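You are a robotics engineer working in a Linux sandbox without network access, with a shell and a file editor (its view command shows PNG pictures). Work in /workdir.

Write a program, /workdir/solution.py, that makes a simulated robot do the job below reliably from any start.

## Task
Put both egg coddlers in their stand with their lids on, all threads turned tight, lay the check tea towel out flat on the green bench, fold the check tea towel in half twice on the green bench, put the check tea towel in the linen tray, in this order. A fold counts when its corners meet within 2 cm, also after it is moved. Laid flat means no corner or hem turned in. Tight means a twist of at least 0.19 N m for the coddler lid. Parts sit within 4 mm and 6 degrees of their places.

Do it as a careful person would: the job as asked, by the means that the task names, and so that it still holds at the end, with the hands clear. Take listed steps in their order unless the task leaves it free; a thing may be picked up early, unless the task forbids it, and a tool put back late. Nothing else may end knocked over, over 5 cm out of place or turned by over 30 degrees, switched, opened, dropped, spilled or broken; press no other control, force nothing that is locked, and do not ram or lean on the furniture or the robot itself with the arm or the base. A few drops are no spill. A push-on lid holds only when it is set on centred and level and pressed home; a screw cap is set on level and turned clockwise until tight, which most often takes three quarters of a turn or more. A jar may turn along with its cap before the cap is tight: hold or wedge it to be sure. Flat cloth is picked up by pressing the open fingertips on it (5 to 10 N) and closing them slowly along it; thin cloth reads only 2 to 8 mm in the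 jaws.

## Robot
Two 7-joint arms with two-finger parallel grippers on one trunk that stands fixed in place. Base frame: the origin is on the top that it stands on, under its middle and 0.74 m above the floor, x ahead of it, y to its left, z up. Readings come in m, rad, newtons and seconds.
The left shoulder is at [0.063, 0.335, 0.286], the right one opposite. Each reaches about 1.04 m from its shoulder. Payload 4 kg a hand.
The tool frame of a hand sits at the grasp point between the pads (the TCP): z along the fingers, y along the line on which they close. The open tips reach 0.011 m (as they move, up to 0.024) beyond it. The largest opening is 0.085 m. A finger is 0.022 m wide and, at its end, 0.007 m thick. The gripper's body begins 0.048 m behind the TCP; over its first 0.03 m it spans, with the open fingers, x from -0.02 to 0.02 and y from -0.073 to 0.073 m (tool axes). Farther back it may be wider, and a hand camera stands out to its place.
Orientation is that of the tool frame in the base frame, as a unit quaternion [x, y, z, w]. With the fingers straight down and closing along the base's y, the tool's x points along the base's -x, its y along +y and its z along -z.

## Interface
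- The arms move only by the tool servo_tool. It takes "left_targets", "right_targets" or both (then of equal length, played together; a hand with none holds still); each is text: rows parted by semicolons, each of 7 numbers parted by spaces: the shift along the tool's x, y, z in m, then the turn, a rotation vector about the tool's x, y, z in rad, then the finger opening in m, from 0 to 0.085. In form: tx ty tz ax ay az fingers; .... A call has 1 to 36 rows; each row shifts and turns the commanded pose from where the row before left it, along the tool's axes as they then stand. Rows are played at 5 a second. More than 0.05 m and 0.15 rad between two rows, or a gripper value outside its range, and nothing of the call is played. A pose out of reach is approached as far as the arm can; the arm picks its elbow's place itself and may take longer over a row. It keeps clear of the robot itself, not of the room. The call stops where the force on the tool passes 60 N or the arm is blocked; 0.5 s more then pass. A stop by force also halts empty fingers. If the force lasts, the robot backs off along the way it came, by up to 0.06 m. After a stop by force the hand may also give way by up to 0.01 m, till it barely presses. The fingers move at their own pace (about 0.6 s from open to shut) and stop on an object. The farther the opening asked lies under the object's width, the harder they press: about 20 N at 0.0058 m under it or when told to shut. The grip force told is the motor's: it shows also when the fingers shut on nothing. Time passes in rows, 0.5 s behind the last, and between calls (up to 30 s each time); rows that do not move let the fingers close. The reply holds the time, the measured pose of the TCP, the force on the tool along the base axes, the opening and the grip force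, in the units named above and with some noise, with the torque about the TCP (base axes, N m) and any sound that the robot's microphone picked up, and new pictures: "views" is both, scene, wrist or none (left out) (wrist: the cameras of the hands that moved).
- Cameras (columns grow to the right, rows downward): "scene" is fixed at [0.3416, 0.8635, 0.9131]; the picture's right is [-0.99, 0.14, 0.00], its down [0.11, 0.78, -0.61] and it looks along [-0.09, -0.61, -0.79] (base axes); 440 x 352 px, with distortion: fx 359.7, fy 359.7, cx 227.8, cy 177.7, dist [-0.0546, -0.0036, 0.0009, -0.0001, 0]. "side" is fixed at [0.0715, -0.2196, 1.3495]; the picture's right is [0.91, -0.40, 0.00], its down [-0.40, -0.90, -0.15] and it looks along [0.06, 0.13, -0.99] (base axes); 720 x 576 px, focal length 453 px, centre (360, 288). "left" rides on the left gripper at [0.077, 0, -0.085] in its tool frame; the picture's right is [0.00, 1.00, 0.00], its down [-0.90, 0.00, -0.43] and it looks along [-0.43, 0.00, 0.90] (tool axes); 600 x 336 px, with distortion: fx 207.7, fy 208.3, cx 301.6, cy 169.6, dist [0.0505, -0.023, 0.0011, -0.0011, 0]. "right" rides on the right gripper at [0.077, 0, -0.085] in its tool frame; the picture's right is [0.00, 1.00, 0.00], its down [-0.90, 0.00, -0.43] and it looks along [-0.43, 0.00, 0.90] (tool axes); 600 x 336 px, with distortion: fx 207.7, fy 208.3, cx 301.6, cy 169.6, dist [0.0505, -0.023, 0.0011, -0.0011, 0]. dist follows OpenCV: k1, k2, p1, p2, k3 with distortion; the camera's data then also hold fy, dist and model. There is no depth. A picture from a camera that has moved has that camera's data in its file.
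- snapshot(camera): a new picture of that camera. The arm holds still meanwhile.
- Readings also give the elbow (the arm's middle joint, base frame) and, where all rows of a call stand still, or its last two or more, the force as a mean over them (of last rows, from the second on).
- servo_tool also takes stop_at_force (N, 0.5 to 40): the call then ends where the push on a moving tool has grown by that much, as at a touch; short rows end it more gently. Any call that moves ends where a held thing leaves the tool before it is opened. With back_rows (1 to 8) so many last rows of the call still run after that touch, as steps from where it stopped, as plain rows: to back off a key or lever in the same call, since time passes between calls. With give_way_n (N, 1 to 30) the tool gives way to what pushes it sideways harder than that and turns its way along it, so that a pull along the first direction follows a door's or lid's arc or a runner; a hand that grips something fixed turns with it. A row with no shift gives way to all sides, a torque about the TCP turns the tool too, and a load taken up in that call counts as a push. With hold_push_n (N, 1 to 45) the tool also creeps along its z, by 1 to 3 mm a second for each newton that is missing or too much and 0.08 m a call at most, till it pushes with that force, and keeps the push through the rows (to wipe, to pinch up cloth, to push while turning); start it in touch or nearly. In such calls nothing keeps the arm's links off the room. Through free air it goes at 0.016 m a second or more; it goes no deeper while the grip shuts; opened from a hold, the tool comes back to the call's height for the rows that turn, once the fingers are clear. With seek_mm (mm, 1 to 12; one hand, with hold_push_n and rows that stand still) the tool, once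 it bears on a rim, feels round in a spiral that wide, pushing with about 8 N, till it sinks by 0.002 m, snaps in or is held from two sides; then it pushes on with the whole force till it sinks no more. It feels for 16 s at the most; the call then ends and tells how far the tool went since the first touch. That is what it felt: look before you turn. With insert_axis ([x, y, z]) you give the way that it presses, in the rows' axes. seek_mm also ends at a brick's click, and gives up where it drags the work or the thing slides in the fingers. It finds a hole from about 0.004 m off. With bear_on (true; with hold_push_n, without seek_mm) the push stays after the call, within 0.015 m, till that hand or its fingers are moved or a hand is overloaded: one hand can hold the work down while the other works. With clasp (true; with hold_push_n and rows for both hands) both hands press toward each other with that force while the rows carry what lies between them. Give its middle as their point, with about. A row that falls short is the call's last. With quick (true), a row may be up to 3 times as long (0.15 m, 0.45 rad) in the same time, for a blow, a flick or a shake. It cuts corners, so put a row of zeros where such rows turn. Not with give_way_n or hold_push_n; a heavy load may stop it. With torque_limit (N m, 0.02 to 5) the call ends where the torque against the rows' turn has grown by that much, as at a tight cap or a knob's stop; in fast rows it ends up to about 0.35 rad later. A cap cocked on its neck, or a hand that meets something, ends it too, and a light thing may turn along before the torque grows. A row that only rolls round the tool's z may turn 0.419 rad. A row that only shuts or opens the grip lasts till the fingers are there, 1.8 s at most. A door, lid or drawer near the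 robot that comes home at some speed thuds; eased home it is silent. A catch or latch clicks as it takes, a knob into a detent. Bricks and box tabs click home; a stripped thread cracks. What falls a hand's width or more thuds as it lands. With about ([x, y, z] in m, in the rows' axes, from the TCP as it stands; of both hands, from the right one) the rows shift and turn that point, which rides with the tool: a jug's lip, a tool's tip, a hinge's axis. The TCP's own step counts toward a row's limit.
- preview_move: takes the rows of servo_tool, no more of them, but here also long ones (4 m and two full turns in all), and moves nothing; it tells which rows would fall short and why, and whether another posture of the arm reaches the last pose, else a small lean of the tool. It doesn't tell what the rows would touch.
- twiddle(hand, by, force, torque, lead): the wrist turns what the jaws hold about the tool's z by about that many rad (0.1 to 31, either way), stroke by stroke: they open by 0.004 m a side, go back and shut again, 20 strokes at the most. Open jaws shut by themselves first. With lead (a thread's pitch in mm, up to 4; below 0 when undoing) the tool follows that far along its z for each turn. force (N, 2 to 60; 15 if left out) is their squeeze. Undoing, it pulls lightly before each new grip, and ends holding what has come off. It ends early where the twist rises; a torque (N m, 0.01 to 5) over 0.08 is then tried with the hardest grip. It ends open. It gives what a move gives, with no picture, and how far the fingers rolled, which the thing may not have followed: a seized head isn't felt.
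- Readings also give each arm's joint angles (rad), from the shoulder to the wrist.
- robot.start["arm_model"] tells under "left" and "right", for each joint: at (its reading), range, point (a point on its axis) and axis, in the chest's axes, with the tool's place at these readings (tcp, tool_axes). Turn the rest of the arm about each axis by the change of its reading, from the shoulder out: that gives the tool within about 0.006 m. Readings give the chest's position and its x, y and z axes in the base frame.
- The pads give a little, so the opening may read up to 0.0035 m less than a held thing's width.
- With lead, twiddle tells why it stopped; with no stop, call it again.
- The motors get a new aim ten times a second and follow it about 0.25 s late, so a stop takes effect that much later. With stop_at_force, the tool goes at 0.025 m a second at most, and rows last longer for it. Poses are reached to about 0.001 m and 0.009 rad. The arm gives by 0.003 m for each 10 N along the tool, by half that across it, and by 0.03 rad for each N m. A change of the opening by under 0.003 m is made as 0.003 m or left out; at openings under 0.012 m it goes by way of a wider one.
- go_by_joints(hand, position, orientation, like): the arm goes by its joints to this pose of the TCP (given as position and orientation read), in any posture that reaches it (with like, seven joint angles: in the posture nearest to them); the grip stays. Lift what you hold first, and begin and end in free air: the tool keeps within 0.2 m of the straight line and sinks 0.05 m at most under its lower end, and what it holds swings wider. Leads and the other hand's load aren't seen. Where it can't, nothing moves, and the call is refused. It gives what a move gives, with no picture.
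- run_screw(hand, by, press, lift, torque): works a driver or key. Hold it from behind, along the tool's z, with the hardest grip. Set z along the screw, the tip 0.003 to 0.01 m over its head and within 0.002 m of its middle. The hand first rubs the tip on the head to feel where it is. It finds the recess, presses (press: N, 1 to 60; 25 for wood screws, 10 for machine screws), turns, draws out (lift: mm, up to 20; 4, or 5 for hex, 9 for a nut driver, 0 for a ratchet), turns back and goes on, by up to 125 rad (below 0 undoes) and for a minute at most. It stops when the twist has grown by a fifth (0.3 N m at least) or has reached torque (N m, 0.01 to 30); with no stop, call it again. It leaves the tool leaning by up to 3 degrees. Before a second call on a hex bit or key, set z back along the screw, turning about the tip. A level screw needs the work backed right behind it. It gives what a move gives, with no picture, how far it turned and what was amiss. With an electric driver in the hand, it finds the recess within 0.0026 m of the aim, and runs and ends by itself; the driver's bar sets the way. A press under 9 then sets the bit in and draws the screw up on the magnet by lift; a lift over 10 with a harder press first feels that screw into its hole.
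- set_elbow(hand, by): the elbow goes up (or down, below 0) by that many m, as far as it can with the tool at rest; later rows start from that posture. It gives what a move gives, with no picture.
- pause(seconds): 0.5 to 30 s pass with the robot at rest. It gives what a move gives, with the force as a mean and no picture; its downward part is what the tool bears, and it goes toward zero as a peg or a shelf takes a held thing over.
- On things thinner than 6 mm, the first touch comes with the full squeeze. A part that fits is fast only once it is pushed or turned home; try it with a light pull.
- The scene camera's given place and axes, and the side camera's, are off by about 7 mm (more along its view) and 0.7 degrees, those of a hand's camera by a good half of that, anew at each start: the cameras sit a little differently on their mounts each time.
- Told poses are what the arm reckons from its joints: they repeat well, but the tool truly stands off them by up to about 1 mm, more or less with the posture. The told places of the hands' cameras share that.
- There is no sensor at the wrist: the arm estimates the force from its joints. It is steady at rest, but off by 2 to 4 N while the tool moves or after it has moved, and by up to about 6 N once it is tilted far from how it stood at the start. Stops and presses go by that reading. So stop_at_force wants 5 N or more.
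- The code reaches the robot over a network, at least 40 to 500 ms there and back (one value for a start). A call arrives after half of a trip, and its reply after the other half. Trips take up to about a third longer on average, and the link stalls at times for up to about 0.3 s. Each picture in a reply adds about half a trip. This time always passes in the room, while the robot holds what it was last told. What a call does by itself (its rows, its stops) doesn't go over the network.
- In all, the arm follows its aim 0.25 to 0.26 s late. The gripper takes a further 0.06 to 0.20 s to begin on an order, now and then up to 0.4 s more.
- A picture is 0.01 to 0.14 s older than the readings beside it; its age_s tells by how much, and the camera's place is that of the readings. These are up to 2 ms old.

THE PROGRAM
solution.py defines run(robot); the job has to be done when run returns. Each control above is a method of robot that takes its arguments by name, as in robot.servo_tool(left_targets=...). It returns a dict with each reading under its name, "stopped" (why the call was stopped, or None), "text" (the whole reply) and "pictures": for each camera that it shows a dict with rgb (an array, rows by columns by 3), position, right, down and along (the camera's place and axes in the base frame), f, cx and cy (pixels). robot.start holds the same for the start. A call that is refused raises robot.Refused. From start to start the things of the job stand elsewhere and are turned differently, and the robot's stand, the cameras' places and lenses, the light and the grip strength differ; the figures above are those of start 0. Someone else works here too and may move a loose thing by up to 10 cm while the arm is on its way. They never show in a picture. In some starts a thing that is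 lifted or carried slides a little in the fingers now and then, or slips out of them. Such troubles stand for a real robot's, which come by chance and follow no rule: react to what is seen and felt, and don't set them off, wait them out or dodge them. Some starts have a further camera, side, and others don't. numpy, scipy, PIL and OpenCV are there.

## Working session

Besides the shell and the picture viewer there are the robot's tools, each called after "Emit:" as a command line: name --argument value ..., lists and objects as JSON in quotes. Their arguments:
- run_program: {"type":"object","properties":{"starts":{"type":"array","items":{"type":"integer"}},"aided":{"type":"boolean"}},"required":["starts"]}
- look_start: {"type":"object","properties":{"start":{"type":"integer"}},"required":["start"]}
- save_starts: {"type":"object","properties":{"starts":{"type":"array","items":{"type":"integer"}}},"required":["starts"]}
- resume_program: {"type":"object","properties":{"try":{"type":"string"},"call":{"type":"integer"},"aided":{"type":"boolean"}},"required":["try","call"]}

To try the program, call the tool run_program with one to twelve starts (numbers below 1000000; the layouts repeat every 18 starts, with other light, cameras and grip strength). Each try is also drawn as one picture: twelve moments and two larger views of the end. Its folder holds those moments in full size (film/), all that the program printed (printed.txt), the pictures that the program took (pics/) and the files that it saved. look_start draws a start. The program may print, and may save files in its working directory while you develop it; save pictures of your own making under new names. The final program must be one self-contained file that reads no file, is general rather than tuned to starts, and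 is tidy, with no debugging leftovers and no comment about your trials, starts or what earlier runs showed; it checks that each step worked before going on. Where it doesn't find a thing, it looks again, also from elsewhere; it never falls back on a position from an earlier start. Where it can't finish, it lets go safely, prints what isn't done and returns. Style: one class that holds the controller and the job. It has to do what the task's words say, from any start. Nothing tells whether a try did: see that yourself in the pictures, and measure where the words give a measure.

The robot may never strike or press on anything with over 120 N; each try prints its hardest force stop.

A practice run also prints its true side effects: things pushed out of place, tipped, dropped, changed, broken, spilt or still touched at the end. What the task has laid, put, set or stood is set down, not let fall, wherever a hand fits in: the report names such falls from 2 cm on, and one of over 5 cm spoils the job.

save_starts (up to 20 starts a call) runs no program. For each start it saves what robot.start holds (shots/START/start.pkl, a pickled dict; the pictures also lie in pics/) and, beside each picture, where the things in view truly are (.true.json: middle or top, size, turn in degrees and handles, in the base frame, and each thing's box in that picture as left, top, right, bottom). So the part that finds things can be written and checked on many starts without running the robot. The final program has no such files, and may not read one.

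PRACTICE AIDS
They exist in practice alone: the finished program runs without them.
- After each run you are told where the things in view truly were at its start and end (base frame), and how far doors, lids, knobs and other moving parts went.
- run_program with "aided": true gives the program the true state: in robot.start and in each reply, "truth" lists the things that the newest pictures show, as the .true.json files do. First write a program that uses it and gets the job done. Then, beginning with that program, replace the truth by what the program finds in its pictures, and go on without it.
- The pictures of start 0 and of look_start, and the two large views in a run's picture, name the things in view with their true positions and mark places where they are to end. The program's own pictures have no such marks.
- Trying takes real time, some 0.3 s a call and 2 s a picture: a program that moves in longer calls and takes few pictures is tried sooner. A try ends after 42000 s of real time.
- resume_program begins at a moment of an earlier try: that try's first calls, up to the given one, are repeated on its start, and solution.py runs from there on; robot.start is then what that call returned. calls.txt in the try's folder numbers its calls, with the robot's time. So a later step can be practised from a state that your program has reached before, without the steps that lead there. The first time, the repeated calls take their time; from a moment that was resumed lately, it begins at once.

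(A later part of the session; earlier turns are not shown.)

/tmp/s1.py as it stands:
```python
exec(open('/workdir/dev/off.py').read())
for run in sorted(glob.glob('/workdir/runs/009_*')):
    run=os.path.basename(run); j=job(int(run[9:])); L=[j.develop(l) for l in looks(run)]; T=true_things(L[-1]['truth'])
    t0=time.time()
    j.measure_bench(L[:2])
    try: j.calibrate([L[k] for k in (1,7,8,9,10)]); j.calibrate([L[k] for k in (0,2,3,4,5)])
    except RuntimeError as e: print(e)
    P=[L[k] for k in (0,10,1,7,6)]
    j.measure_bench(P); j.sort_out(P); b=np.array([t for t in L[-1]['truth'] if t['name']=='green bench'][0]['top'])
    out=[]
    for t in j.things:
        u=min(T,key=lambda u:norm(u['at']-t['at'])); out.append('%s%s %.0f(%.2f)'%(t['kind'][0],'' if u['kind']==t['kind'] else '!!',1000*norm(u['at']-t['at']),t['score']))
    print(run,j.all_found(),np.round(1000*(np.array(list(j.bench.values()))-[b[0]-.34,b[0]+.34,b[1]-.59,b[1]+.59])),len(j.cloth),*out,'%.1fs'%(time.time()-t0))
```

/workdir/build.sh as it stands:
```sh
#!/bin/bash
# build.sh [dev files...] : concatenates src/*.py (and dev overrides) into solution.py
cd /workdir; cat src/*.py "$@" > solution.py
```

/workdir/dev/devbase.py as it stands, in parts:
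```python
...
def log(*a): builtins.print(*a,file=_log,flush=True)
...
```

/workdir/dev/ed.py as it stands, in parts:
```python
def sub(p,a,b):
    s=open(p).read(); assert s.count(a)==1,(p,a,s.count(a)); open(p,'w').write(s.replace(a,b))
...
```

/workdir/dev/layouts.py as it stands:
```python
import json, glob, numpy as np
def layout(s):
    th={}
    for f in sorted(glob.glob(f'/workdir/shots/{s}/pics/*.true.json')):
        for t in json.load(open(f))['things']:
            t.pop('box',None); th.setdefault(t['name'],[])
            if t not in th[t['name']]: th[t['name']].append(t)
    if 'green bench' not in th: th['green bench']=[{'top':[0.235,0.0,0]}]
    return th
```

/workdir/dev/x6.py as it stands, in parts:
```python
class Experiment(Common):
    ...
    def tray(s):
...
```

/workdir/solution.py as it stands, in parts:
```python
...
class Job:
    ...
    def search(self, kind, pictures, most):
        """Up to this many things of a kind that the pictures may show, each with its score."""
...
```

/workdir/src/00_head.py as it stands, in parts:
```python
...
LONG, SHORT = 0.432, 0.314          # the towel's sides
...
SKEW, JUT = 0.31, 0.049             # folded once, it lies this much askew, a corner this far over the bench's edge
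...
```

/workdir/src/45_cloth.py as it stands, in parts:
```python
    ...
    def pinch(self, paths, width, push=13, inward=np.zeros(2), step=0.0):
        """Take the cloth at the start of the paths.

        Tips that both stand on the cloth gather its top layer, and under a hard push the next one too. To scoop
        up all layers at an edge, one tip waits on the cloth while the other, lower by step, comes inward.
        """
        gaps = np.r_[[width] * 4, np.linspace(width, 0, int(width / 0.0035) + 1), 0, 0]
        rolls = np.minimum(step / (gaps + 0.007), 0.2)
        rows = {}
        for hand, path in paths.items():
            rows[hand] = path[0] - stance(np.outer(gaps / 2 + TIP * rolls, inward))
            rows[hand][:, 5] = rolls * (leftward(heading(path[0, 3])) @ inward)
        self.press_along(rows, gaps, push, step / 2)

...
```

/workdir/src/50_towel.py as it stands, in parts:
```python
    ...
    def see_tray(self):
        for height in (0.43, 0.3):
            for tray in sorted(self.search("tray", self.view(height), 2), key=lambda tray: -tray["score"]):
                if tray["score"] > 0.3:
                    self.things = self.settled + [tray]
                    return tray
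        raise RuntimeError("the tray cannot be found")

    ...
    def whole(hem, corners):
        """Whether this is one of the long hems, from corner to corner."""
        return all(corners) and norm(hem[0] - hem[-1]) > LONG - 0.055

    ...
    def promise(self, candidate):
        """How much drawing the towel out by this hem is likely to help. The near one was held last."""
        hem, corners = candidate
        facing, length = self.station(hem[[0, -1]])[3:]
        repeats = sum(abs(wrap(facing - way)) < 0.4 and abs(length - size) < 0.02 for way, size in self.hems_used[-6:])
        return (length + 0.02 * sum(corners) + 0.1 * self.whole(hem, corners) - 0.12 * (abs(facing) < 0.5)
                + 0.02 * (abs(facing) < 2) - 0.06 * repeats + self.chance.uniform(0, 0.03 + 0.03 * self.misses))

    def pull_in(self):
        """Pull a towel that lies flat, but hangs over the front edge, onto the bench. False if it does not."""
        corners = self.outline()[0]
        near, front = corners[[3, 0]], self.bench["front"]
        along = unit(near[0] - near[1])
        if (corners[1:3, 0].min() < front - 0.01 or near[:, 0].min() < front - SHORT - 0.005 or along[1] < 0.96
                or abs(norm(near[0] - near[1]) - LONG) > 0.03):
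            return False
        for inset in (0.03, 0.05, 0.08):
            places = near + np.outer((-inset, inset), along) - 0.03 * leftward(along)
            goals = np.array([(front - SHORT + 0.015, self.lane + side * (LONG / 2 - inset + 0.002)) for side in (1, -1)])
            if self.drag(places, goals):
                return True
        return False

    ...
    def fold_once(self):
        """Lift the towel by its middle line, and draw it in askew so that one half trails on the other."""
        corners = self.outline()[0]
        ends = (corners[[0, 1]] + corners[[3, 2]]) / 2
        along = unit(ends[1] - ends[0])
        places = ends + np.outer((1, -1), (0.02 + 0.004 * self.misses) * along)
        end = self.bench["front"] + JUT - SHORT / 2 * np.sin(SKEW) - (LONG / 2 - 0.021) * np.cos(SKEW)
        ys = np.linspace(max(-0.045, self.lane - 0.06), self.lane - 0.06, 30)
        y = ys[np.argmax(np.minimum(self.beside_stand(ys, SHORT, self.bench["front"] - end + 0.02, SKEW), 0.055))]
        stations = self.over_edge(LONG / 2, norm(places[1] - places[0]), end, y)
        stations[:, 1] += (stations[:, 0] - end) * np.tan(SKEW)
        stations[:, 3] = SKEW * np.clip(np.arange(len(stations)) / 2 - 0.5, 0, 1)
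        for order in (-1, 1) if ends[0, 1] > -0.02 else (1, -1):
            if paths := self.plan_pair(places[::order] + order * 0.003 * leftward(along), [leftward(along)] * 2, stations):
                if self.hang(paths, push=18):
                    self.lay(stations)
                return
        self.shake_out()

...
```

```bash
cd /workdir; cat dev/devbase.py dev/y1.py dev/y2.py dev/y3.py dev/t8.py dev/ed.py dev/s1.py dev/f2.py
```

```text
# ======================= DEV =======================
import builtins, pickle, traceback
np.set_printoptions(precision=4, suppress=True, linewidth=200)
_log=open('log.txt','w')
def log(*a): builtins.print(*a,file=_log,flush=True)
def print(*a): log('PRINT',*a); builtins.print(*[str(x)[:90] for x in a])
class DevJob(Job):
    def __init__(s,robot):
        s.truth=robot.start.get('truth'); s.npic=0; s.ncall=0
        Job.__init__(s,robot)
        s.layout=None
    def call(s,control,**a):
        r=Job.call(s,control,**a); s.ncall+=1
        if r.get('truth'):
            names={t['name'] for t in r['truth']}
            s.truth=r['truth']+[t for t in (s.truth or []) if t['name'] not in names]
        if r.get('stopped'): log('  [%d] stopped:'%s.ncall,r['stopped'][:110])
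        return r
    def true(s,name): return [t for t in s.truth or [] if t['name']==name]
    def look(s,hand,tag=''):
        p=Job.look(s,hand); s.npic+=1
        q={k:v for k,v in p.items() if k in('rgb','position','right','down','along','f','fy','cx','cy','dist','hand','gap','angles','gaps')}
        q['truth']=s.truth; q['tag']=tag; q['pose']=s.pose(hand); q['call']=s.ncall
        pickle.dump(q,open('look%03d.pkl'%s.npic,'wb')); return p
    def note(s,tag,hand='left'):
        r=s.now; p=s.pose(hand); extra=''
        if s.truth and s.true('egg coddler'):
            a,b=[min(s.true(n),key=lambda t:norm(np.array(t['centre'][:2])-p[:2])) for n in('egg coddler','coddler lid')]
            extra='jar %s %s lid %s tilt %s rel %d'%(a['centre'],a.get('tilt'),b['centre'],b.get('tilt'),(a['yaw']-b['yaw'])%360)
        log('[%d] %.0fs'%(s.ncall,r['time_s']),tag,p,'gap',r[hand+'_finger_gap'],r[hand+'_grip_force'],'F',r[hand+'_wrist_force'],'Mz',r[hand+'_moment'][2],extra)
    def errors(s,things):
        out=[]
        for t in things:
            n={'jar':'egg coddler','coddler':'egg coddler','lid':'coddler lid','stand':'coddler stand','tray':'dry tray'}[t['kind']]
            c=[np.array((u.get('centre') or u['top'])[:2]) for u in s.true(n)]
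            if c: out.append('%s %s (%.2f)'%(t['kind'],np.round(1000*min((t['at']-x for x in c),key=norm),1),t.get('score',0)))
        return ' '.join(out)
    def locate(s,thing,picture,*a):
        try: Job.locate(s,thing,picture,*a)
        finally: log('  [%d] locate pic %d'%(s.ncall,s.npic),s.errors([dict(thing,score=s.fit(dict(thing),[picture]))]))
    def sort_out(s,pictures):
        Job.sort_out(s,pictures); log('[%d] survey'%s.ncall,s.bench,s.errors(s.things))
    def calibrate(s,pictures):
        r=Job.calibrate(s,pictures); log('calibrated',r,len(pictures),s.mount[pictures[0]['hand']]*1000); return r
    def main(s): pass
def run(robot):
    job=Experiment(robot)
    try: job.main()
    except Exception: log(traceback.format_exc()); builtins.print('FAILED',traceback.format_exc()[-200:])
class Towel(DevJob):
    LIMIT=99
    def know(s):
        K={'egg coddler':'jar','coddler lid':'lid','coddler stand':'stand','dry tray':'tray'}
        s.things=[dict(kind=K[t['name']],at=np.array((t.get('centre') or t['top'])[:2]),z=0.0,yaw=np.radians(t['yaw']+90)) for t in s.truth if t['name'] in K]
        s.settled=[t for t in s.things if t['kind']!='tray']
    def state(s):
        t=s.true('check tea towel')
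        if not t: return ''
        t=t[0]; c=np.array(t['own_corners'])
        return '%s open %s top %s'%(str(np.round(1000*c).astype(int).tolist()).replace(', ',','),t.get('lies_open'),t.get('top_z'))
    def scene(s,tag):
        r=s.call('snapshot',camera='scene'); s.nsc=getattr(s,'nsc',0)+1
        cv2.imwrite('sc%02d_%s.png'%(s.nsc,tag),r['pictures']['scene']['rgb'][:,:,::-1])
    def note(s,tag,hand='left'):
        if not s.towel: return DevJob.note(s,tag,hand)
        if tag[:4] in('room','side'): return log('  ',tag)
        log('[%d] %.0fs'%(s.ncall,s.now['time_s']),tag,*['%s %.4f F%s'%(s.pose(h).round(3),s.gap(h),np.round(s.now[h+'_wrist_force'])) for h in HANDS])
    def view(s,height=0.43):
        p=Job.view(s,height); log('[%d] %.0fs VIEW pics %d'%(s.ncall,s.now['time_s'],s.npic),s.state())
        pickle.dump(dict(bench=s.bench,mount=s.mount,settled=s.settled,lane=s.lane,tray_home=s.tray_home),open('state.pkl','wb')); return p
    def hems(s):
        h=Job.hems(s); log('   hems',[(int(100*norm(r[0]-r[-1])+2),int(c[0]),int(c[1])) for r,c in h])
        s.rounds=getattr(s,'rounds',0)+1
        if s.rounds>s.LIMIT: raise SystemError('limit')
        return h
    def lay_by_hem(s,row,c): log('  ACT hem',int(100*norm(row[0]-row[-1])+2),'c%d'%sum(c),row[0],row[-1]); return Job.lay_by_hem(s,row,c)
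    def shake_out(s): log('  ACT shake'); Job.shake_out(s)
    def drag(s,*a): log('  ACT drag'); return Job.drag(s,*a)
    def lay_away(s,*a): log('  away'); return Job.lay_away(s,*a)
    def fold_once(s): log('  ACT fold1'); Job.fold_once(s)
    def fold_again(s): log('  ACT fold2'); Job.fold_again(s)
    def fetch(s): log('  ACT fetch'); Job.fetch(s)
    def stow(s): log('  ACT stow'); Job.stow(s)
    def lay(s,p): s.note('hang'); s.scene('hang'); return Job.lay(s,p)
    def unwind(s,h,p): log('   unwind',h); Job.unwind(s,h,p)
    def see_tray(s):
        t=Job.see_tray(s); u=s.true('dry tray'); log('   tray',t['at'],np.degrees(wrap(2*t['yaw'])/2).round(1),s.errors([t]),u and (u[0]['yaw']+180)%180-90); return t
    def clear_lane(s): Job.clear_lane(s); log('lane',s.lane,s.bench)
class Experiment(Towel):
    LIMIT=9
    def main(s):
        s.know(); s.get_ready(); s.do_towel(); s.return_tray()
class Experiment(Towel):
    LIMIT=14
    def fold_again(s):
        s.n2=getattr(s,'n2',0)+1
        if s.n2>2: raise SystemError('limit')
        Towel.fold_again(s)
    def release(s):
        if s.folds==2: s.scene('rel'); log('   before release',s.state())
        Towel.release(s)
    def nip(s,hand,pose):
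        Towel.nip(s,hand,pose); s.look(hand,'nip'); log('   nip pic',s.npic,s.state())
    def main(s):
        s.run(); log('END',s.now['time_s'],s.state())
"""offline feasibility of the towel stage with ideal states"""
exec(open('/workdir/dev/fake.py').read())
KIND={'egg coddler':'jar','coddler lid':'lid','coddler stand':'stand','dry tray':'tray'}
class T(DevJob):
    expect=0.004
    def note(s,tag,*a):
        if tag.startswith('sides: plans'): s.info.append(tag[13:].replace('0.0','').replace('[','(').replace(']',')'))
        if tag.startswith('room'): 
            R=list(map(float,tag[6:tag.index(']')].split())); k=np.argmax(R); w=min([(float(x[1][k].split()[1].split('[')[0]),x[0][0]+':'+x[1][k].split()[0]) for x in WHY[-4:]])
            s.info.append('%.0f'%(1000*R[k])+('('+w[1]+')')*(R[k]<0.004)); s.why=WHY[-4:]
    def look(s,*a): return dict(seen=np.zeros((9,9),np.float32))
    def hide(s,*a): pass
    def map_towel(s,*a): pass
    def search(s,*a): return [dict(s.tray,score=1)]
    def plan_slide(s,tray,at,turn):
        r=Job.plan_slide(s,tray,at,turn)
        if r: s.tray=dict(tray,at=at,yaw=tray['yaw']+turn); s.info.append('tray(%.2f,%.2f t%.2f)'%(*at,r[1][0,4]))
        return r
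    def fly_both(s,*a):
        r=Job.fly_both(s,*a)
        if not r:
            s.info.append('X')
            if V: builtins.print(s.info[-4:],[(h,w[:3]) for h,w in WHY[-2:]])
        return r
    def unwind(s,h,p): s.info.append('U'); Job.unwind(s,h,p)
    def outline(s): return s.rect,0
    def measures(s,*a): return True
    def extent(s,p,d,most=0): return np.full(p.shape[:-1],0.018)
    def plan_pair(s,*a,**k):
        r=Job.plan_pair(s,*a,**k)
        if r: s.info[-1]+='/%.2f,%.2f'%(max(abs(p[0,4]) for p in r.values()),max(norm(p[:,4:]).max() for p in r.values()))
        elif V: builtins.print(s.info[-2:],s.why)
        return r
    def leeway(s,paths,*a):
        r=Job.leeway(s,paths,*a)
        if not getattr(s,'watch',0): s.info.append('%s'%min(WHY[-2][1],WHY[-1][1],key=lambda w:float(w[0].split()[1].split('[')[0]))[0])
        return r
    def nip(s,h,p):
        path,g=s.nipping(p); path=s.paced({h:path[:7]},0.012)[h]; s.slack(h,path[None],NIP); c,m=s.follow(h,path[None]); s.info.append('N(%s q4 %.2f)'%(WHY[-1][1][0].split('[')[0],c[0,:,3].min())); Job.nip(s,h,p)
    def together(s,ways,*a,**k):
        if len(ways)==2 and getattr(s,'watch',0): s.shared_room({h:p[None] for h,p in s.paced(ways,0.03).items()},0.005); s.info.append('T(%s)'%WHY[-2][1][0].split('[')[0])
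        Job.together(s,ways,*a,**k)
    def fold_again(s): s.watch=1; Job.fold_again(s); s.watch=0
    def lay(s,st): s.last={0:st}; Job.lay(s,st)
    def box(s,x1,deep,y,wide): s.rect=np.array([(x1-deep,y-wide/2),(x1,y-wide/2),(x1,y+wide/2),(x1-deep,y+wide/2)])
    def main(s):
        b=s.true('green bench')[0]['top']; s.bench=dict(back=b[0]-.34,front=b[0]+.34,right=b[1]-.59,left=b[1]+.59); F=s.bench['front']
        th={KIND[t['name']]:dict(kind=KIND[t['name']],at=np.array((t.get('centre') or t['top'])[:2]),z=0.0,yaw=np.radians(t['yaw']+90)) for t in s.truth if t['name'] in KIND}
        s.tray=th['tray']; s.things=[th['stand']]
        s.settled=[th['stand']]+[dict(kind='coddler',at=w,z=WELL_FLOOR,yaw=0) for w in s.wells()]; s.things=s.settled+[s.tray]
        for h in HANDS[::-1]: Job.unwind(s,h,s.rest(h))
        s.clear_lane(); s.info.append('lane %.3f'%s.lane)
        P=grid(0,F,-.7,.7,FINE); c=np.array(s.true('check tea towel')[0]['centre'][:2]); s.towel=dict(origin=P[0,0],cloth=np.float32(norm(P-c)<0.11))
        def hem(tag,a,b):
            s.info.append('| '+tag); r=s.lay_by_hem(np.linspace(a,b,int(norm(np.subtract(a,b))/.004)),(True,True)); s.view()
            if not r: s.info.append('NO')
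        L=s.lane
        if not Q:
            s.info.append('| shake'); s.shake_out(); s.view()
            hem('near',(F-.335,L+.2),(F-.335,L-.2))
            st=s.draw_in(.27); M=st[-1,1]; x0=st[-1,0]-.03; s.info.append('M %.2f x0 %.2f'%(M,x0)); x1=min(F-.01,x0+.42)
            hem('rside',(x0,M-.156),(x1,M-.156))
            hem('lside',(x1,M+.156),(x0,M+.156))
            hem('far',(F-.02,L-.2),(F-.02,L+.2))
            s.box(F,.24,L,LONG); s.info.append('| pull %s'%s.pull_in()); s.view()
        s.box(F-.02,SHORT,L,LONG); s.info.append('| f1'); s.fold_once(); st=s.last[0][-1]; s.view(.28)
        a=heading(st[3]); i=leftward(a); m=st[:2]+.195*a; m[0]=F+JUT-.157*a[1]
        s.rect=np.array([m-.216*a-.157*i,m-.157*i,m+.157*i,m-.216*a+.157*i]); s.info.append('| f2 y%.2f'%m[1]); s.fold_again(); s.view(.28)
        s.rect[:2]+=.157*i; s.cloth=s.rect; s.info.append('| edge')
        def moved(a,b,*r):
            ok=Job.drag(s,a,b,*r); s.box(F+.033,.216,b[:,1].mean(),.157); s.cloth=s.rect; s.info.append('y%.2f'%b[:,1].mean()); return ok
        s.drag=moved; s.lane_clear=True
        for _ in range(3):
            s.done=False; s.stow(); s.view(.28)
            if s.done: break
        else: s.info.append('NO STOW')
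        s.return_tray()
    def release(s): s.done=True; Job.release(s)
V='-v' in sys.argv; Q='-q' in sys.argv; args=[a for a in sys.argv[1:] if a[0]!='-']
for n in (map(int,args) if args else range(18)):
    r=Fake(n); j=r.job=T(r); j.info=[]; t0=time.time()
    try: j.main(); res='ok'
    except (RuntimeError,AssertionError) as e:
        res=str(e)
        if V: builtins.print(WHY[-2:])
    builtins.print(n,res,'sim %.0f cpu %.0f'%(r.t,time.time()-t0),' '.join(j.info).replace('/0.00,0.00',''),flush=True)
def sub(p,a,b):
    s=open(p).read(); assert s.count(a)==1,(p,a,s.count(a)); open(p,'w').write(s.replace(a,b))
def between(p,a,b,new):
    s=open(p).read(); i=s.index(a); k=s.index(b,i) if b else len(s); open(p,'w').write(s[:i]+new+s[k:])
H,M,K,D,S,C,T,R=('/workdir/src/%s.py'%n for n in '00_head 10_motion 20_camera 30_coddlers 40_seeing 45_cloth 50_towel 90_run'.split())
import re,glob,sys,json,numpy as np,itertools
def spread(s):
    c=np.array(json.loads(s)); return int(max(np.linalg.norm(a-b) for a,b in itertools.combinations(c,2)))
for d in sorted(glob.glob('/workdir/runs/%s_start*'%sys.argv[1])):
    if sys.argv[2:] and d.split('start')[1] not in sys.argv[2:]: continue
    txt=open(d+'/log.txt').read(); o=[]
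    for part in txt.split('VIEW pics')[1:]:
        op=re.search(r'open (\S+)',part); acts=re.findall(r'ACT (.*)',part)
        if not acts: continue
        a=acts[-1]; m=re.match(r'hem (\d+) c(\d) \[(.*?)\] \[(.*?)\]',a)
        if m:
            p,q=np.array(m[3].split(),float),np.array(m[4].split(),float); l=p-q; f=np.degrees(np.arctan2(l[1],l[0]))-90; f=(f+180)%360-180
            a='%s%sc%s@%d'%('AWAY' if 'away' in part else '',m[1],m[2],f)+('' if 'laid' in part else '!')
        elif a=='shake' and 'laid' not in part: a+='!'
        if 'stow' in acts[0]: a='stow(%d)'%spread(re.search(r'\[\[.*?\]\]',part)[0])+'+'.join(['']+acts[1:])
        elif len(acts)>1 and not m: a='+'.join(acts)
        o.append('%s>%s'%(op[1].replace('0.','.') if op else '',a))
    print(d[-3:],*o)
"""fold-2 errors (along, inward, z in mm) of corners against the bottom far-left corner"""
import re,glob,sys,json,numpy as np
for d in sorted(glob.glob('/workdir/runs/%s_start*'%sys.argv[1])):
    txt=open(d+'/log.txt').read()
    for m in re.finditer('ACT fold2',txt):
        C=lambda s:np.array(json.loads(s),float)
        a=C(re.findall(r'VIEW pics \d+ (\[\[.*?\]\])',txt[:m.start()])[-1]); rest=txt[m.end():]
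        k=rest.find('nipped')
        if k<0: continue
        v=re.findall(r'VIEW pics \d+ (\[\[.*?\]\])',rest[:k])
        if v: a=C(v[-1])
        b=re.search(r'VIEW pics \d+ (\[\[.*?\]\])',rest[k:])
        if not b: continue
        b=C(b[1]); sk=float(re.findall(r'skew (\S+)',rest[:k])[-1]); R=np.array([[np.cos(sk),np.sin(sk),0],[-np.sin(sk),np.cos(sk),0],[0,0,1]])
        o=np.argsort(-a[:,1]); L=o[:2][np.argsort(a[o[:2],2])]; Rr=[3-i if abs(np.linalg.norm(a[3-i]-a[i])-314)<60 else i^1 for i in L]
        f=lambda v:str(np.int32(np.round(R@v)).tolist()).replace(' ','')
        nip=re.search(r'nipped .*?\] .*?\] (\[.*?\]) (\S+)',rest); tcp=1000*np.array(nip[1][1:-1].split(),float)[:3]
        n=re.search(r'nip pic \d+ (\[\[.*?\]\])',rest); n=C(n[1])
        sp=max(np.linalg.norm(p-q) for p in b for q in b)
        print(d[-3:],'droop',int(a[Rr[0],2]),'nip b/t',f(n[Rr[0]]-tcp),f(n[Rr[1]]-tcp),nip[2],'| base moved',f(b[L[0]]-a[L[0]]),'L2',f(b[L[1]]-b[L[0]]),'L3',f(b[Rr[1]]-b[L[0]]),'L4',f(b[Rr[0]]-b[L[0]]),'=>',int(sp))
```

```bash
cd /workdir; ./build.sh dev/devbase.py; cat dev/fake.py | head -60; time python3 dev/t8.py -q 2>&1 | cut -c1-330; ls runs | tail -14
```

```text
"""Kinematic stand-in for the robot, to test planning offline."""
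import sys,pickle,json,os,time
sys.path.insert(0,'/workdir/dev')
from layouts import layout
os.makedirs('/tmp/fake',exist_ok=True); os.chdir('/tmp/fake')
exec(open('/workdir/solution.py').read())
class Fake:
    class Refused(Exception): pass
    def __init__(s,n):
        s.start=pickle.load(open(f'/workdir/shots/{n}/start.pkl','rb'))
        s.start['truth']=[dict(t,name=k) for k,v in layout(n).items() for t in v]
        s.job=None; s.t=0
    def state(s,h,q,gap):
        P,A,tcp,R=s.job.chain(h,q[None])
        return {h+'_position':tcp[0].tolist(),h+'_orientation':Rotation.from_matrix(R[0]).as_quat().tolist(),h+'_joint angles':q.tolist(),h+'_finger_gap':gap,'stopped':None,'time_s':s.t,h+'_wrist_force':[0,0,0],h+'_moment':[0,0,0]}
    def servo_tool(s,**kw):
        out={}
        for h in HANDS:
            if h+'_targets' not in kw: continue
            rows=np.array([r.split() for r in kw[h+'_targets'].split(';')],float); assert len(rows)<=36
            p=np.array(s.job.now[h+'_position']); R=Rotation.from_quat(s.job.now[h+'_orientation']); path=[]
            for r in rows:
                assert norm(r[:3])<=0.05 and (norm(r[3:6])<=0.15 or (norm(r[:5])<1e-6 and abs(r[5])<0.419)),r
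                p=p+R.apply(r[:3]); R=R*Rotation.from_rotvec(r[3:6]); a=R.as_matrix()
                path.append(np.r_[p,bearing(a[:,0]),np.arcsin(a[2,0]),np.arctan2(-a[2,1],-a[2,2])])
            q=s.job.follow(h,np.array(path)[None])[0][0,-1]
            g=rows[-1,6] or getattr(s.job,'expect',0.002)
            out.update(s.state(h,q,g))
        s.t+=len(rows)*0.2+0.8; out['time_s']=s.t
        return out
    def go_by_joints(s,hand,position,orientation,like):
        a=Rotation.from_quat(orientation).as_matrix(); yaw=np.arctan2(a[0,1],-a[1,1])
        p=np.r_[position,bearing(a[:,0]),np.arcsin(a[2,0]),np.arctan2(-a[2,1],-a[2,2])]; s.t+=9
        return s.state(hand,s.job.follow(hand,np.tile(p,(1,8,1)),np.array(like))[0][0,-1],s.job.gap(hand))
    def set_elbow(s,hand,by):
        q=np.array(s.job.now[hand+'_joint angles']); p=s.job.pose(hand); s.t+=3
        for _ in range(30):
            c=np.tile(q,(3,1)); c[:,2]+=[-0.1,0,0.1]; c=s.job.follow(hand,np.tile(p,(3,1,1)),c)[0][:,-1]
            q=c[np.argmax(s.job.chain(hand,c)[0][:,3,2])]
        return s.state(hand,q,s.job.gap(hand))
    def snapshot(s,camera): s.t+=0.5; return {'pictures':{camera:{}}}
import inspect,re,textwrap
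_src=open('/workdir/solution.py').read(); _a=_src.index('    def slack('); _b=_src.index('    def routes(')
NAMES=['joint','elbow','miss','fixed','own','wall','bench','things','other']; WHY=[]
def _why(hand,rooms,course):
    names=NAMES if len(rooms)==9 else NAMES[:7]+NAMES[8:]
    out=[]
    for i in range(rooms.shape[1]):
        k,t=np.unravel_index(np.argmin(rooms[:,i]),rooms[:,i].shape); out.append('%s@%d/%d %.3f'%(names[k],t,rooms.shape[2],rooms[k,i,t])+(str(course[i,t].round(1)) if k==0 else ''))
    WHY.append((hand,out))
exec(textwrap.dedent(_src[_a:_b]).replace('    return np.min(rooms, axis=(0, 2))','    _why(hand,rooms,course); return np.min(rooms, axis=(0, 2))')); Job.slack=slack
0 ok sim 159 cpu 4 lane 0.000 | f1 24 | f2 y0.01 (03 18 14 1  22 18 14 1 ) N(bench@15/22 0.016 q4 0.74) T(bench@0/8 0.033) T(other@5/6 0.017) | edge other@12/25 0.009 y0.07 other@16/37 0.011 N(bench@15/22 0.017 q4 0.57) N(elbow@9/22 0.012 q4 0.45)
1 ok sim 196 cpu 4 tray(0.38,-0.49 t0.00) lane -0.105 | f1 24 | f2 y-0.03 (17 15 12 09 17 15 12 09) N(bench@15/22 0.016 q4 0.99) T(bench@0/8 0.032) T(other@5/6 0.012) | edge other@12/25 0.009 y0.03 bench@1/37 0.020 N(bench@15/22 0.017 q4 0.89) N(bench@15/22 0.017 q4 0.86) tray(0.28,-0.39 t0.00)
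2 ok sim 196 cpu 5 tray(0.38,-0.38 t0.00) lane 0.000 | f1 24 | f2 y0.01 (09 09 09 07 09 09 09 07) N(bench@15/22 0.016 q4 1.04) T(bench@0/8 0.033) T(joint@5/6 0.009) | edge other@12/25 0.009 y0.07 bench@1/37 0.020 N(bench@15/22 0.017 q4 0.89) N(bench@15/22 0.017 q4 0.82) tray(0.29,-0.33 t0.00)
3 ok sim 199 cpu 4 tray(0.38,-0.50 t0.00) lane -0.120 | f1 24 | f2 y-0.02 (15 12 09 07 15 12 09 07) N(bench@15/22 0.016 q4 1.00) T(bench@0/8 0.032) T(other@5/6 0.012) | edge other@12/25 0.009 y0.04 bench@1/37 0.020 N(bench@15/22 0.017 q4 0.89) N(bench@15/22 0.017 q4 0.85) tray(0.34,-0.37 t0.00)
4 ok sim 195 cpu 4 tray(0.38,-0.49 t0.00) lane -0.105 | f1 24 | f2 y0.01 (09 09 09 07 09 09 09 07) N(bench@15/22 0.016 q4 1.05) T(other@7/8 0.025) T(joint@5/6 0.009) | edge other@12/25 0.009 y0.07 bench@1/37 0.020 N(bench@15/22 0.017 q4 0.89) N(bench@15/22 0.017 q4 0.81) tray(0.34,-0.41 t0.00)
5 ok sim 198 cpu 5 tray(0.42,-0.53 t0.00) lane -0.175 | f1 24 | f2 y0.01 (03 18 12 01 22 18 12 01) N(bench@15/22 0.016 q4 0.74) T(other@7/8 0.028) T(joint@5/6 0.018) | edge other@12/25 0.009 y0.07 bench@1/37 0.020 N(bench@15/22 0.017 q4 0.57) N(elbow@9/22 0.012 q4 0.45) tray(0.40,-0.30 t0.00)
6 ok sim 196 cpu 5 tray(0.42,-0.52 t0.00) lane -0.140 | f1 24 | f2 y-0.07 (14 21 24 24 24 24 24 24) N(bench@15/22 0.016 q4 0.57) T(miss@0/8 0.010) T(other@5/6 0.004) | edge other@12/25 0.009 y-0.01 bench@1/37 0.020 N(elbow@9/22 0.014 q4 0.47) N(elbow@9/22 0.016 q4 0.48) tray(0.39,-0.39 t0.00)
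7 ok sim 159 cpu 4 lane 0.000 | f1 24 | f2 y0.01 (03 18 14 1  22 18 14 1 ) N(bench@15/22 0.016 q4 0.74) T(bench@0/8 0.033) T(other@5/6 0.017) | edge other@12/25 0.009 y0.07 miss@13/37 0.002 N(bench@15/22 0.017 q4 0.57) N(elbow@9/22 0.012 q4 0.45)
8 ok sim 193 cpu 4 tray(0.42,-0.41 t0.00) lane -0.025 | f1 24 | f2 y0.01 (03 18 14 1  22 18 14 1 ) N(bench@15/22 0.016 q4 0.74) T(bench@0/8 0.033) T(joint@5/6 0.018) | edge other@12/25 0.009 y0.07 bench@1/37 0.020 N(bench@15/22 0.017 q4 0.57) N(elbow@9/22 0.012 q4 0.45) tray(0.31,-0.27 t0.00)
9 ok sim 189 cpu 5 tray(0.42,-0.40 t0.00) lane -0.015 | f1 24 | f2 y0.01 (03 18 14 1  22 18 14 1 ) N(bench@15/22 0.016 q4 0.74) T(bench@0/8 0.033) T(other@5/6 0.017) | edge other@12/25 0.009 y0.07 bench@1/37 0.020 N(bench@15/22 0.017 q4 0.57) N(elbow@9/22 0.012 q4 0.45) tray(0.38,-0.29 t0.00)
10 ok sim 201 cpu 5 lane 0.000 | f1 24 | f2 y0.01 (02 18 14 1  22 18 14 1 ) N(bench@15/22 0.016 q4 0.74) T(bench@0/8 0.033) T(other@5/6 0.017) | edge other@12/25 0.009 y0.07 other@16/37 -0.014 tray(0.45,-0.16 t0.00) bench@1/37 0.020 N(things@13/22 0.010 q4 0.59) N(elbow@9/22 0.012 q4 0.45) tray(0.30,-0.41 t0.00)
11 ok sim 192 cpu 5 tray(0.42,-0.38 t0.00) lane 0.000 | f1 24 | f2 y0.01 (03 18 14 1  22 18 14 1 ) N(bench@15/22 0.016 q4 0.74) T(bench@0/8 0.033) T(other@5/6 0.017) | edge other@12/25 0.009 y0.07 bench@1/37 0.020 N(bench@15/22 0.017 q4 0.57) N(elbow@9/22 0.012 q4 0.45) tray(0.37,-0.27 t0.00)
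12 ok sim 196 cpu 4 tray(0.38,-0.46 t0.00) lane -0.080 | f1 24 | f2 y0.01 (09 09 09 07 09 09 09 07) N(bench@15/22 0.016 q4 1.05) T(other@7/8 0.025) T(joint@5/6 0.009) | edge other@12/25 0.009 y0.07 bench@1/37 0.020 N(bench@15/22 0.017 q4 0.89) N(bench@15/22 0.017 q4 0.82) tray(0.34,-0.34 t0.00)
13 ok sim 198 cpu 5 tray(0.42,-0.50 t0.00) lane -0.120 | f1 24 | f2 y-0.04 (14 24 24 24 24 24 24 24) N(bench@15/22 0.016 q4 0.65) T(miss@0/8 0.010) T(other@5/6 0.012) | edge other@12/25 0.009 y0.02 bench@1/37 0.020 N(elbow@9/22 0.016 q4 0.49) N(elbow@9/22 0.012 q4 0.45) tray(0.35,-0.33 t0.00)
14 ok sim 194 cpu 5 tray(0.33,-0.32 t0.00) lane 0.035 | f1 21/0.05,0.05 | f2 y0.03 (-19 -06  05  08  1   1   08  08) N(bench@15/22 0.016 q4 1.30) T(bench@0/8 0.033) T(joint@5/6 0.011) | edge other@12/25 0.009 y0.09 bench@1/37 0.020 N(bench@15/22 0.017 q4 1.15) N(bench@15/22 0.017 q4 1.08) tray(0.24,-0.10 t0.00)
15 ok sim 193 cpu 5 tray(0.42,-0.45 t0.00) lane -0.065 | f1 24 | f2 y0.01 (03 18 14 1  22 18 14 1 ) N(bench@15/22 0.016 q4 0.74) T(other@7/8 0.031) T(joint@5/6 0.018) | edge other@12/25 0.009 y0.07 bench@1/37 0.020 N(bench@15/22 0.017 q4 0.57) N(elbow@9/22 0.012 q4 0.45) tray(0.29,-0.41 t0.00)
16 ok sim 191 cpu 5 tray(0.33,-0.32 t0.00) lane 0.035 | f1 21/0.05,0.05 | f2 y0.03 (-19 -06  05  08  1   1   08  08) N(bench@15/22 0.016 q4 1.30) T(bench@0/8 0.033) T(joint@5/6 0.011) | edge other@12/25 0.009 y0.09 bench@1/37 0.020 N(bench@15/22 0.017 q4 1.15) N(bench@15/22 0.017 q4 1.08) tray(0.29,-0.18 t0.00)
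17 ok sim 199 cpu 5 tray(0.38,-0.56 t0.00) lane -0.210 | f1 15 | f2 y0.01 (05 05 06 06 05 05 06 06) N(bench@15/22 0.016 q4 1.04) T(other@4/8 0.017) T(things@5/6 0.006) | edge other@12/25 0.009 y0.06 bench@1/37 0.020 N(bench@15/22 0.017 q4 0.89) N(bench@15/22 0.017 q4 0.82) tray(0.30,-0.41 t0.00)
034_start26
035_start26
036_start199
036_start200
036_start202
036_start203
036_start204
036_start205
036_start206
036_start209
036_start210
036_start212
036_start214
036_start215
real	1m24.411s
user	1m19.478s
sys	0m0.625s
```

View /workdir/start0/pics/000_side.png

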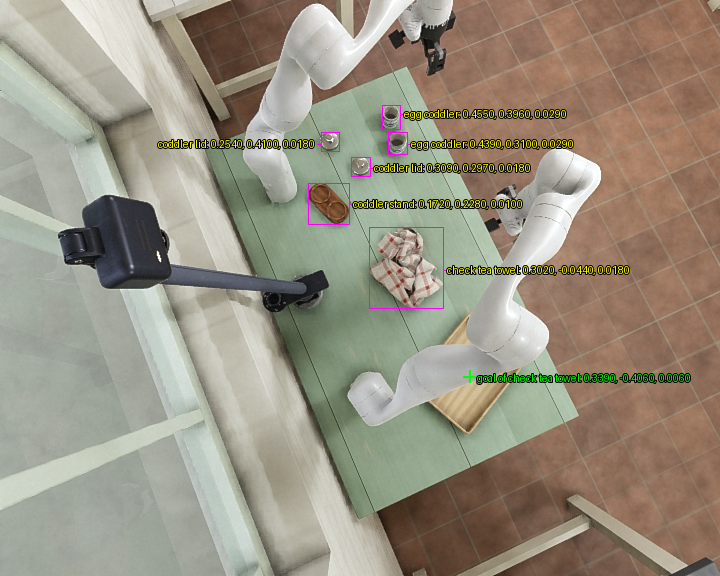

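```bash
cd /workdir
python3 - <<'E'
exec(open('/workdir/dev/ed.py').read())
sub(C,"np.minimum(step / (gaps + 0.007), 0.2)","np.minimum(step / (gaps + 0.007), 0.12)")
sub(T,"end + 0.02, SKEW), 0.055))]","end + 0.02, SKEW), 0.035))]")
sub(T,'if tray["score"] > 0.3:','if tray["score"] > (0.43 if height > 0.35 else 0.36):')
sub(T,"goals = np.array([(front - SHORT + 0.015,","goals = np.array([(front - SHORT + 0.007,")
sub(T,"        return (length + 0.02 * sum(corners) + 0.1 * self.whole(hem, corners) - 0.12 * (abs(facing) < 0.5)\n                + 0.02 * (abs(facing) < 2) - 0.06 * repeats",
      "        return (length + 0.02 * sum(corners) + 0.1 * self.whole(hem, corners) - 0.12 * (abs(facing) < 0.5)\n                + 0.02 * (abs(facing) < 2) - (0.06 if length < LONG - 0.035 else 0.02) * repeats")
E
./build.sh dev/devbase.py; python3 dev/t8.py -q 1 3 5 6 13 17 2>&1 | cut -c1-330; python3 dev/s1.py 036
```

```text
1 ok sim 196 cpu 4 tray(0.38,-0.49 t0.00) lane -0.105 | f1 24 | f2 y-0.01 (12 09 08 07 12 09 08 07) N(bench@15/22 0.016 q4 1.02) T(bench@0/8 0.035) T(joint@5/6 0.012) | edge other@12/25 0.009 y0.05 bench@1/37 0.020 N(bench@15/22 0.017 q4 0.89) N(bench@15/22 0.017 q4 0.84) tray(0.28,-0.39 t0.00)
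3 ok sim 199 cpu 4 tray(0.38,-0.50 t0.00) lane -0.120 | f1 24 | f2 y0.00 (1  07 08 07 1  07 08 07) N(bench@15/22 0.016 q4 1.03) T(bench@0/8 0.035) T(joint@5/6 0.010) | edge other@12/25 0.009 y0.06 bench@1/37 0.020 N(bench@15/22 0.017 q4 0.89) N(bench@15/22 0.017 q4 0.84) tray(0.34,-0.37 t0.00)
5 ok sim 197 cpu 5 tray(0.42,-0.53 t0.00) lane -0.175 | f1 24 | f2 y0.01 (03 18 12 01 22 18 12 01) N(bench@15/22 0.016 q4 0.74) T(other@7/8 0.028) T(joint@5/6 0.018) | edge other@12/25 0.009 y0.07 bench@1/37 0.020 N(bench@15/22 0.017 q4 0.57) N(elbow@9/22 0.012 q4 0.45) tray(0.40,-0.30 t0.00)
6 ok sim 196 cpu 5 tray(0.42,-0.52 t0.00) lane -0.140 | f1 24 | f2 y-0.04 (15 24 24 24 24 24 24 24) N(bench@15/22 0.016 q4 0.63) T(other@7/8 0.025) T(other@5/6 0.008) | edge other@12/25 0.009 y0.01 bench@1/37 0.020 N(elbow@9/22 0.016 q4 0.48) N(elbow@9/22 0.013 q4 0.46) tray(0.39,-0.39 t0.00)
13 ok sim 198 cpu 5 tray(0.42,-0.50 t0.00) lane -0.120 | f1 24 | f2 y-0.01 (05 07 1  12 05 07 1  12) N(bench@15/22 0.016 q4 0.70) T(other@7/8 0.022) T(things@5/6 0.012) | edge other@12/25 0.009 y0.04 bench@1/37 0.020 N(bench@15/22 0.017 q4 0.49) N(elbow@9/22 0.008 q4 0.42) tray(0.35,-0.33 t0.00)
17 ok sim 196 cpu 4 tray(0.38,-0.56 t0.00) lane -0.210 | f1 15 | f2 y0.01 (07 01 01 01 07 01 01 01) N(bench@15/22 0.016 q4 1.05) T(other@7/8 0.025) T(things@5/6 0.007) | edge other@12/25 0.009 y0.07 bench@1/37 0.020 N(bench@15/22 0.017 q4 0.89) N(bench@15/22 0.017 q4 0.82) tray(0.30,-0.41 t0.00)
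199
200 .23>shake .41>26c1@-154 .43>37c1@122 .71>AWAY39c2@177 .75>drag .97>42c2@0 .97>fold1 .5>fold2 .26>stow(37)+drag
202 .26>shake .57>24c1@-113 .79>35c1@-95 .95>AWAY42c2@-177 .8>drag .98>fold1 .51>fold2 .27>stow(37)+drag
203 .26>shake .56>26c2@119! .23>shake .62>38c2@-157 .87>AWAY41c2@175 .81>drag 1.0>fold1 .51>fold2 .29>stow(41)+drag
204 .27>shake .56>23c1@-114 .6>AWAY40c2@92 .74>38c2@-1 .83>39c2@179 .77>39c2@179 .81>AWAY39c2@177 .73>drag .93>30c2@88 .91>39c2@-88 .86>AWAY39c2@-179 .73>drag .92>33c1@177 .76>21c1@87
205 .25>shake .54>37c2@-176 .89>AWAY42c2@179 .81>drag 1.0>fold1 .51>fold2 .26>stow(12)+drag
206 .31>shake .6>AWAY42c2@-177 .82>drag .99>fold1 .92>40c2@0 .98>fold1 .51>fold2 .27>stow(23)+drag .27>fetch .18>shake .31>shake .6>39c1@-136 .8>AWAY42c2@-174 .83>drag .99>fold1 .51>fold2 .41>20c2@-70 .53>29c2@-91 .97>42c1@90 .97>fold1
209 .28>shake .56>27c1@-118 .82>39c2@92 .9>AWAY42c2@-179 .83>drag .99>fold1 .51>fold2 .27>stow(65)+drag
210 .24>shake .57>25c1@127 .8>35c1@-90! .79>33c0@91 .74>39c2@-179! .37>24c1@-116 .77>36c1@92 .78>36c2@179 .86>AWAY42c2@-180! .31>hem 19 c0 [ 0.4489 -0.232 ] [ 0.2842 -0.174 ]+shake .75>AWAY42c2@179 .82>drag 1.0>30c1@-88 .92>37c1@-89
212 .25>shake .42>26c1@-158! .42>37c1@0 .61>hem 39 c2 [ 0.354  -0.1978] [0.3139 0.1777]+hem 19 c0 [0.1359 0.0161] [ 0.1444 -0.1616]+shake .59>hem 39 c2 [ 0.348  -0.1994] [0.3165 0.1741]+shake .44>25c1@-136 .65>29c1@92 .83>26c1@3 .63>27c2@-89 .77>29c0@-87 .9>39c2@179 .78>39c2@-179 .82>AWAY25c2@-89 .72>31c1@-89
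214 .27>shake .55>24c1@-118 .76>30c1@88 .84>26c1@-84 .79>32c1@-88 .79>27c0@90! .79>28c0@88 .8>32c1@92 .82>34c2@-177 .9>AWAY42c2@176 .63>drag .99>fold1 .51>fold2 .26>stow(41)+drag
215 .23>shake .46>30c2@-165 .52>25c1@-114 .88>31c0@-92 .9>38c2@179 .8>38c2@175! .77>38c2@175 .81>AWAY42c2@175 .82>drag .99>fold1 .51>fold2 .27>stow(31)+drag
```

```bash
cd /workdir; python3 - <<'E'
exec(open('/workdir/dev/ed.py').read())
sub('dev/devbase.py',"def print(*a): log('PRINT',*a); builtins.print(*[str(x)[:90] for x in a])",
"""_said=[]
def print(*a):
    log('PRINT',*a)
    if a not in _said: builtins.print(*[str(x)[:70] for x in a])
    _said.append(a)
    if _said.count(a)>5: raise SystemError('limit')""")
sub('dev/devbase.py',"        if r.get('stopped'): log(","        if re.search('short|could not|reach|thud|sound|heard',r.get('text','').split('truth')[0][:1500]): log('  [%d] TEXT'%s.ncall,[l[:200] for l in r['text'].split('\\n') if re.search('short|could not|reach|thud|sound|heard',l)][:2])\n        if r.get('stopped'): log(")
sub('dev/devbase.py',"import builtins, pickle, traceback","import builtins, pickle, traceback, re")
sub('dev/devbase.py',"builtins.print('FAILED',traceback.format_exc()[-200:])","builtins.print('FAILED',traceback.format_exc()[-100:])")
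E
./build.sh dev/devbase.py dev/y1.py dev/y3.py; python3 -c "import ast;ast.parse(open('/workdir/solution.py').read())"; ls runs/036_start205; head -30 runs/036_start205/calls.txt | cut -c1-200; python3 -c "
print([(n,n%18) for n in range(216,234)])"; df -h /workdir | tail -1; du -sh runs
```

```text
calls.txt
film
film.png
log.txt
look001.pkl
look002.pkl
look003.pkl
look004.pkl
look005.pkl
look006.pkl
look007.pkl
look008.pkl
look009.pkl
look010.pkl
look011.pkl
look012.pkl
look013.pkl
look014.pkl
look015.pkl
look016.pkl
look017.pkl
look018.pkl
look019.pkl
look020.pkl
look021.pkl
look022.pkl
look023.pkl
look024.pkl
look025.pkl
look026.pkl
look027.pkl
look028.pkl
look029.pkl
look030.pkl
look031.pkl
look032.pkl
look033.pkl
look034.pkl
look035.pkl
look036.pkl
look037.pkl
look038.pkl
look039.pkl
look040.pkl
look041.pkl
look042.pkl
look043.pkl
look044.pkl
look045.pkl
look046.pkl
look047.pkl
look048.pkl
look049.pkl
look050.pkl
look051.pkl
look052.pkl
look053.pkl
look054.pkl
look055.pkl
look056.pkl
look057.pkl
look058.pkl
look059.pkl
look060.pkl
look061.pkl
look062.pkl
look063.pkl
look064.pkl
look065.pkl
look066.pkl
look067.pkl
look068.pkl
look069.pkl
look070.pkl
look071.pkl
look072.pkl
look073.pkl
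look074.pkl
look075.pkl
look076.pkl
look077.pkl
look078.pkl
look079.pkl
look080.pkl
look081.pkl
look082.pkl
look083.pkl
look084.pkl
look085.pkl
look086.pkl
look087.pkl
look088.pkl
look089.pkl
look090.pkl
look091.pkl
look092.pkl
look093.pkl
look094.pkl
look095.pkl
look096.pkl
look097.pkl
look098.pkl
look099.pkl
look100.pkl
look101.pkl
look102.pkl
look103.pkl
look104.pkl
look105.pkl
look106.pkl
look107.pkl
look108.pkl
look109.pkl
look110.pkl
look111.pkl
look112.pkl
look113.pkl
look114.pkl
look115.pkl
look116.pkl
look117.pkl
look118.pkl
look119.pkl
look120.pkl
look121.pkl
look122.pkl
look123.pkl
look124.pkl
look125.pkl
look126.pkl
look127.pkl
look128.pkl
look129.pkl
look130.pkl
look131.pkl
look132.pkl
look133.pkl
look134.pkl
look135.pkl
look136.pkl
look137.pkl
look138.pkl
look139.pkl
look140.pkl
look141.pkl
look142.pkl
look143.pkl
look144.pkl
look145.pkl
look146.pkl
look147.pkl
look148.pkl
look149.pkl
look150.pkl
look151.pkl
look152.pkl
look153.pkl
look154.pkl
look155.pkl
look156.pkl
look157.pkl
look158.pkl
look159.pkl
look160.pkl
look161.pkl
look162.pkl
look163.pkl
look164.pkl
look165.pkl
look166.pkl
look167.pkl
look168.pkl
look169.pkl
look170.pkl
look171.pkl
look172.pkl
look173.pkl
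look174.pkl
look175.pkl
look176.pkl
look177.pkl
look178.pkl
look179.pkl
look180.pkl
look181.pkl
look182.pkl
look183.pkl
look184.pkl
look185.pkl
look186.pkl
look187.pkl
look188.pkl
look189.pkl
look190.pkl
look191.pkl
look192.pkl
look193.pkl
look194.pkl
look195.pkl
look196.pkl
look197.pkl
look198.pkl
look199.pkl
look200.pkl
look201.pkl
look202.pkl
look203.pkl
look204.pkl
look205.pkl
look206.pkl
look207.pkl
look208.pkl
look209.pkl
look210.pkl
look211.pkl
look212.pkl
look213.pkl
look214.pkl
look215.pkl
look216.pkl
look217.pkl
look218.pkl
look219.pkl
look220.pkl
look221.pkl
look222.pkl
look223.pkl
look224.pkl
look225.pkl
look226.pkl
look227.pkl
look228.pkl
look229.pkl
look230.pkl
look231.pkl
look232.pkl
look233.pkl
look234.pkl
look235.pkl
look236.pkl
look237.pkl
look238.pkl
look239.pkl
look240.pkl
look241.pkl
look242.pkl
look243.pkl
look244.pkl
look245.pkl
look246.pkl
look247.pkl
look248.pkl
look249.pkl
look250.pkl
look251.pkl
look252.pkl
look253.pkl
look254.pkl
look255.pkl
look256.pkl
look257.pkl
look258.pkl
look259.pkl
look260.pkl
look261.pkl
look262.pkl
look263.pkl
look264.pkl
look265.pkl
look266.pkl
look267.pkl
look268.pkl
look269.pkl
look270.pkl
look271.pkl
look272.pkl
look273.pkl
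look274.pkl
look275.pkl
look276.pkl
look277.pkl
look278.pkl
look279.pkl
look280.pkl
look281.pkl
look282.pkl
look283.pkl
look284.pkl
look285.pkl
look286.pkl
look287.pkl
look288.pkl
look289.pkl
look290.pkl
look291.pkl
look292.pkl
look293.pkl
look294.pkl
look295.pkl
look296.pkl
look297.pkl
look298.pkl
look299.pkl
look300.pkl
look301.pkl
look302.pkl
look303.pkl
look304.pkl
look305.pkl
look306.pkl
look307.pkl
look308.pkl
look309.pkl
pics
printed.txt
sc01_hang.png
sc02_hang.png
sc03_hang.png
sc04_hang.png
sc05_rel.png
sc06_rel.png
solution.py
state.pkl
1 7.8 s go_by_joints
2 7.9 s snapshot
3 16.9 s go_by_joints
4 17.0 s snapshot
5 20.2 s servo_tool
6 20.3 s snapshot
7 23.5 s servo_tool
8 23.6 s snapshot
9 26.8 s servo_tool
10 26.9 s snapshot
11 29.0 s servo_tool
12 29.1 s snapshot
13 33.3 s set_elbow
14 35.9 s servo_tool
15 37.9 s set_elbow
16 42.3 s servo_tool
17 42.5 s snapshot
18 45.7 s servo_tool
19 45.9 s snapshot
20 48.2 s servo_tool
21 48.3 s snapshot
22 50.4 s servo_tool
23 50.5 s snapshot
24 52.0 s snapshot
25 54.9 s servo_tool
26 57.3 s go_by_joints
27 59.4 s servo_tool
28 59.5 s snapshot
29 62.7 s servo_tool
30 62.8 s snapshot
[(216, 0), (217, 1), (218, 2), (219, 3), (220, 4), (221, 5), (222, 6), (223, 7), (224, 8), (225, 9), (226, 10), (227, 11), (228, 12), (229, 13), (230, 14), (231, 15), (232, 16), (233, 17)]
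/dev/vda        252G  6.5G   75G   9% /
4.9G	runs
```

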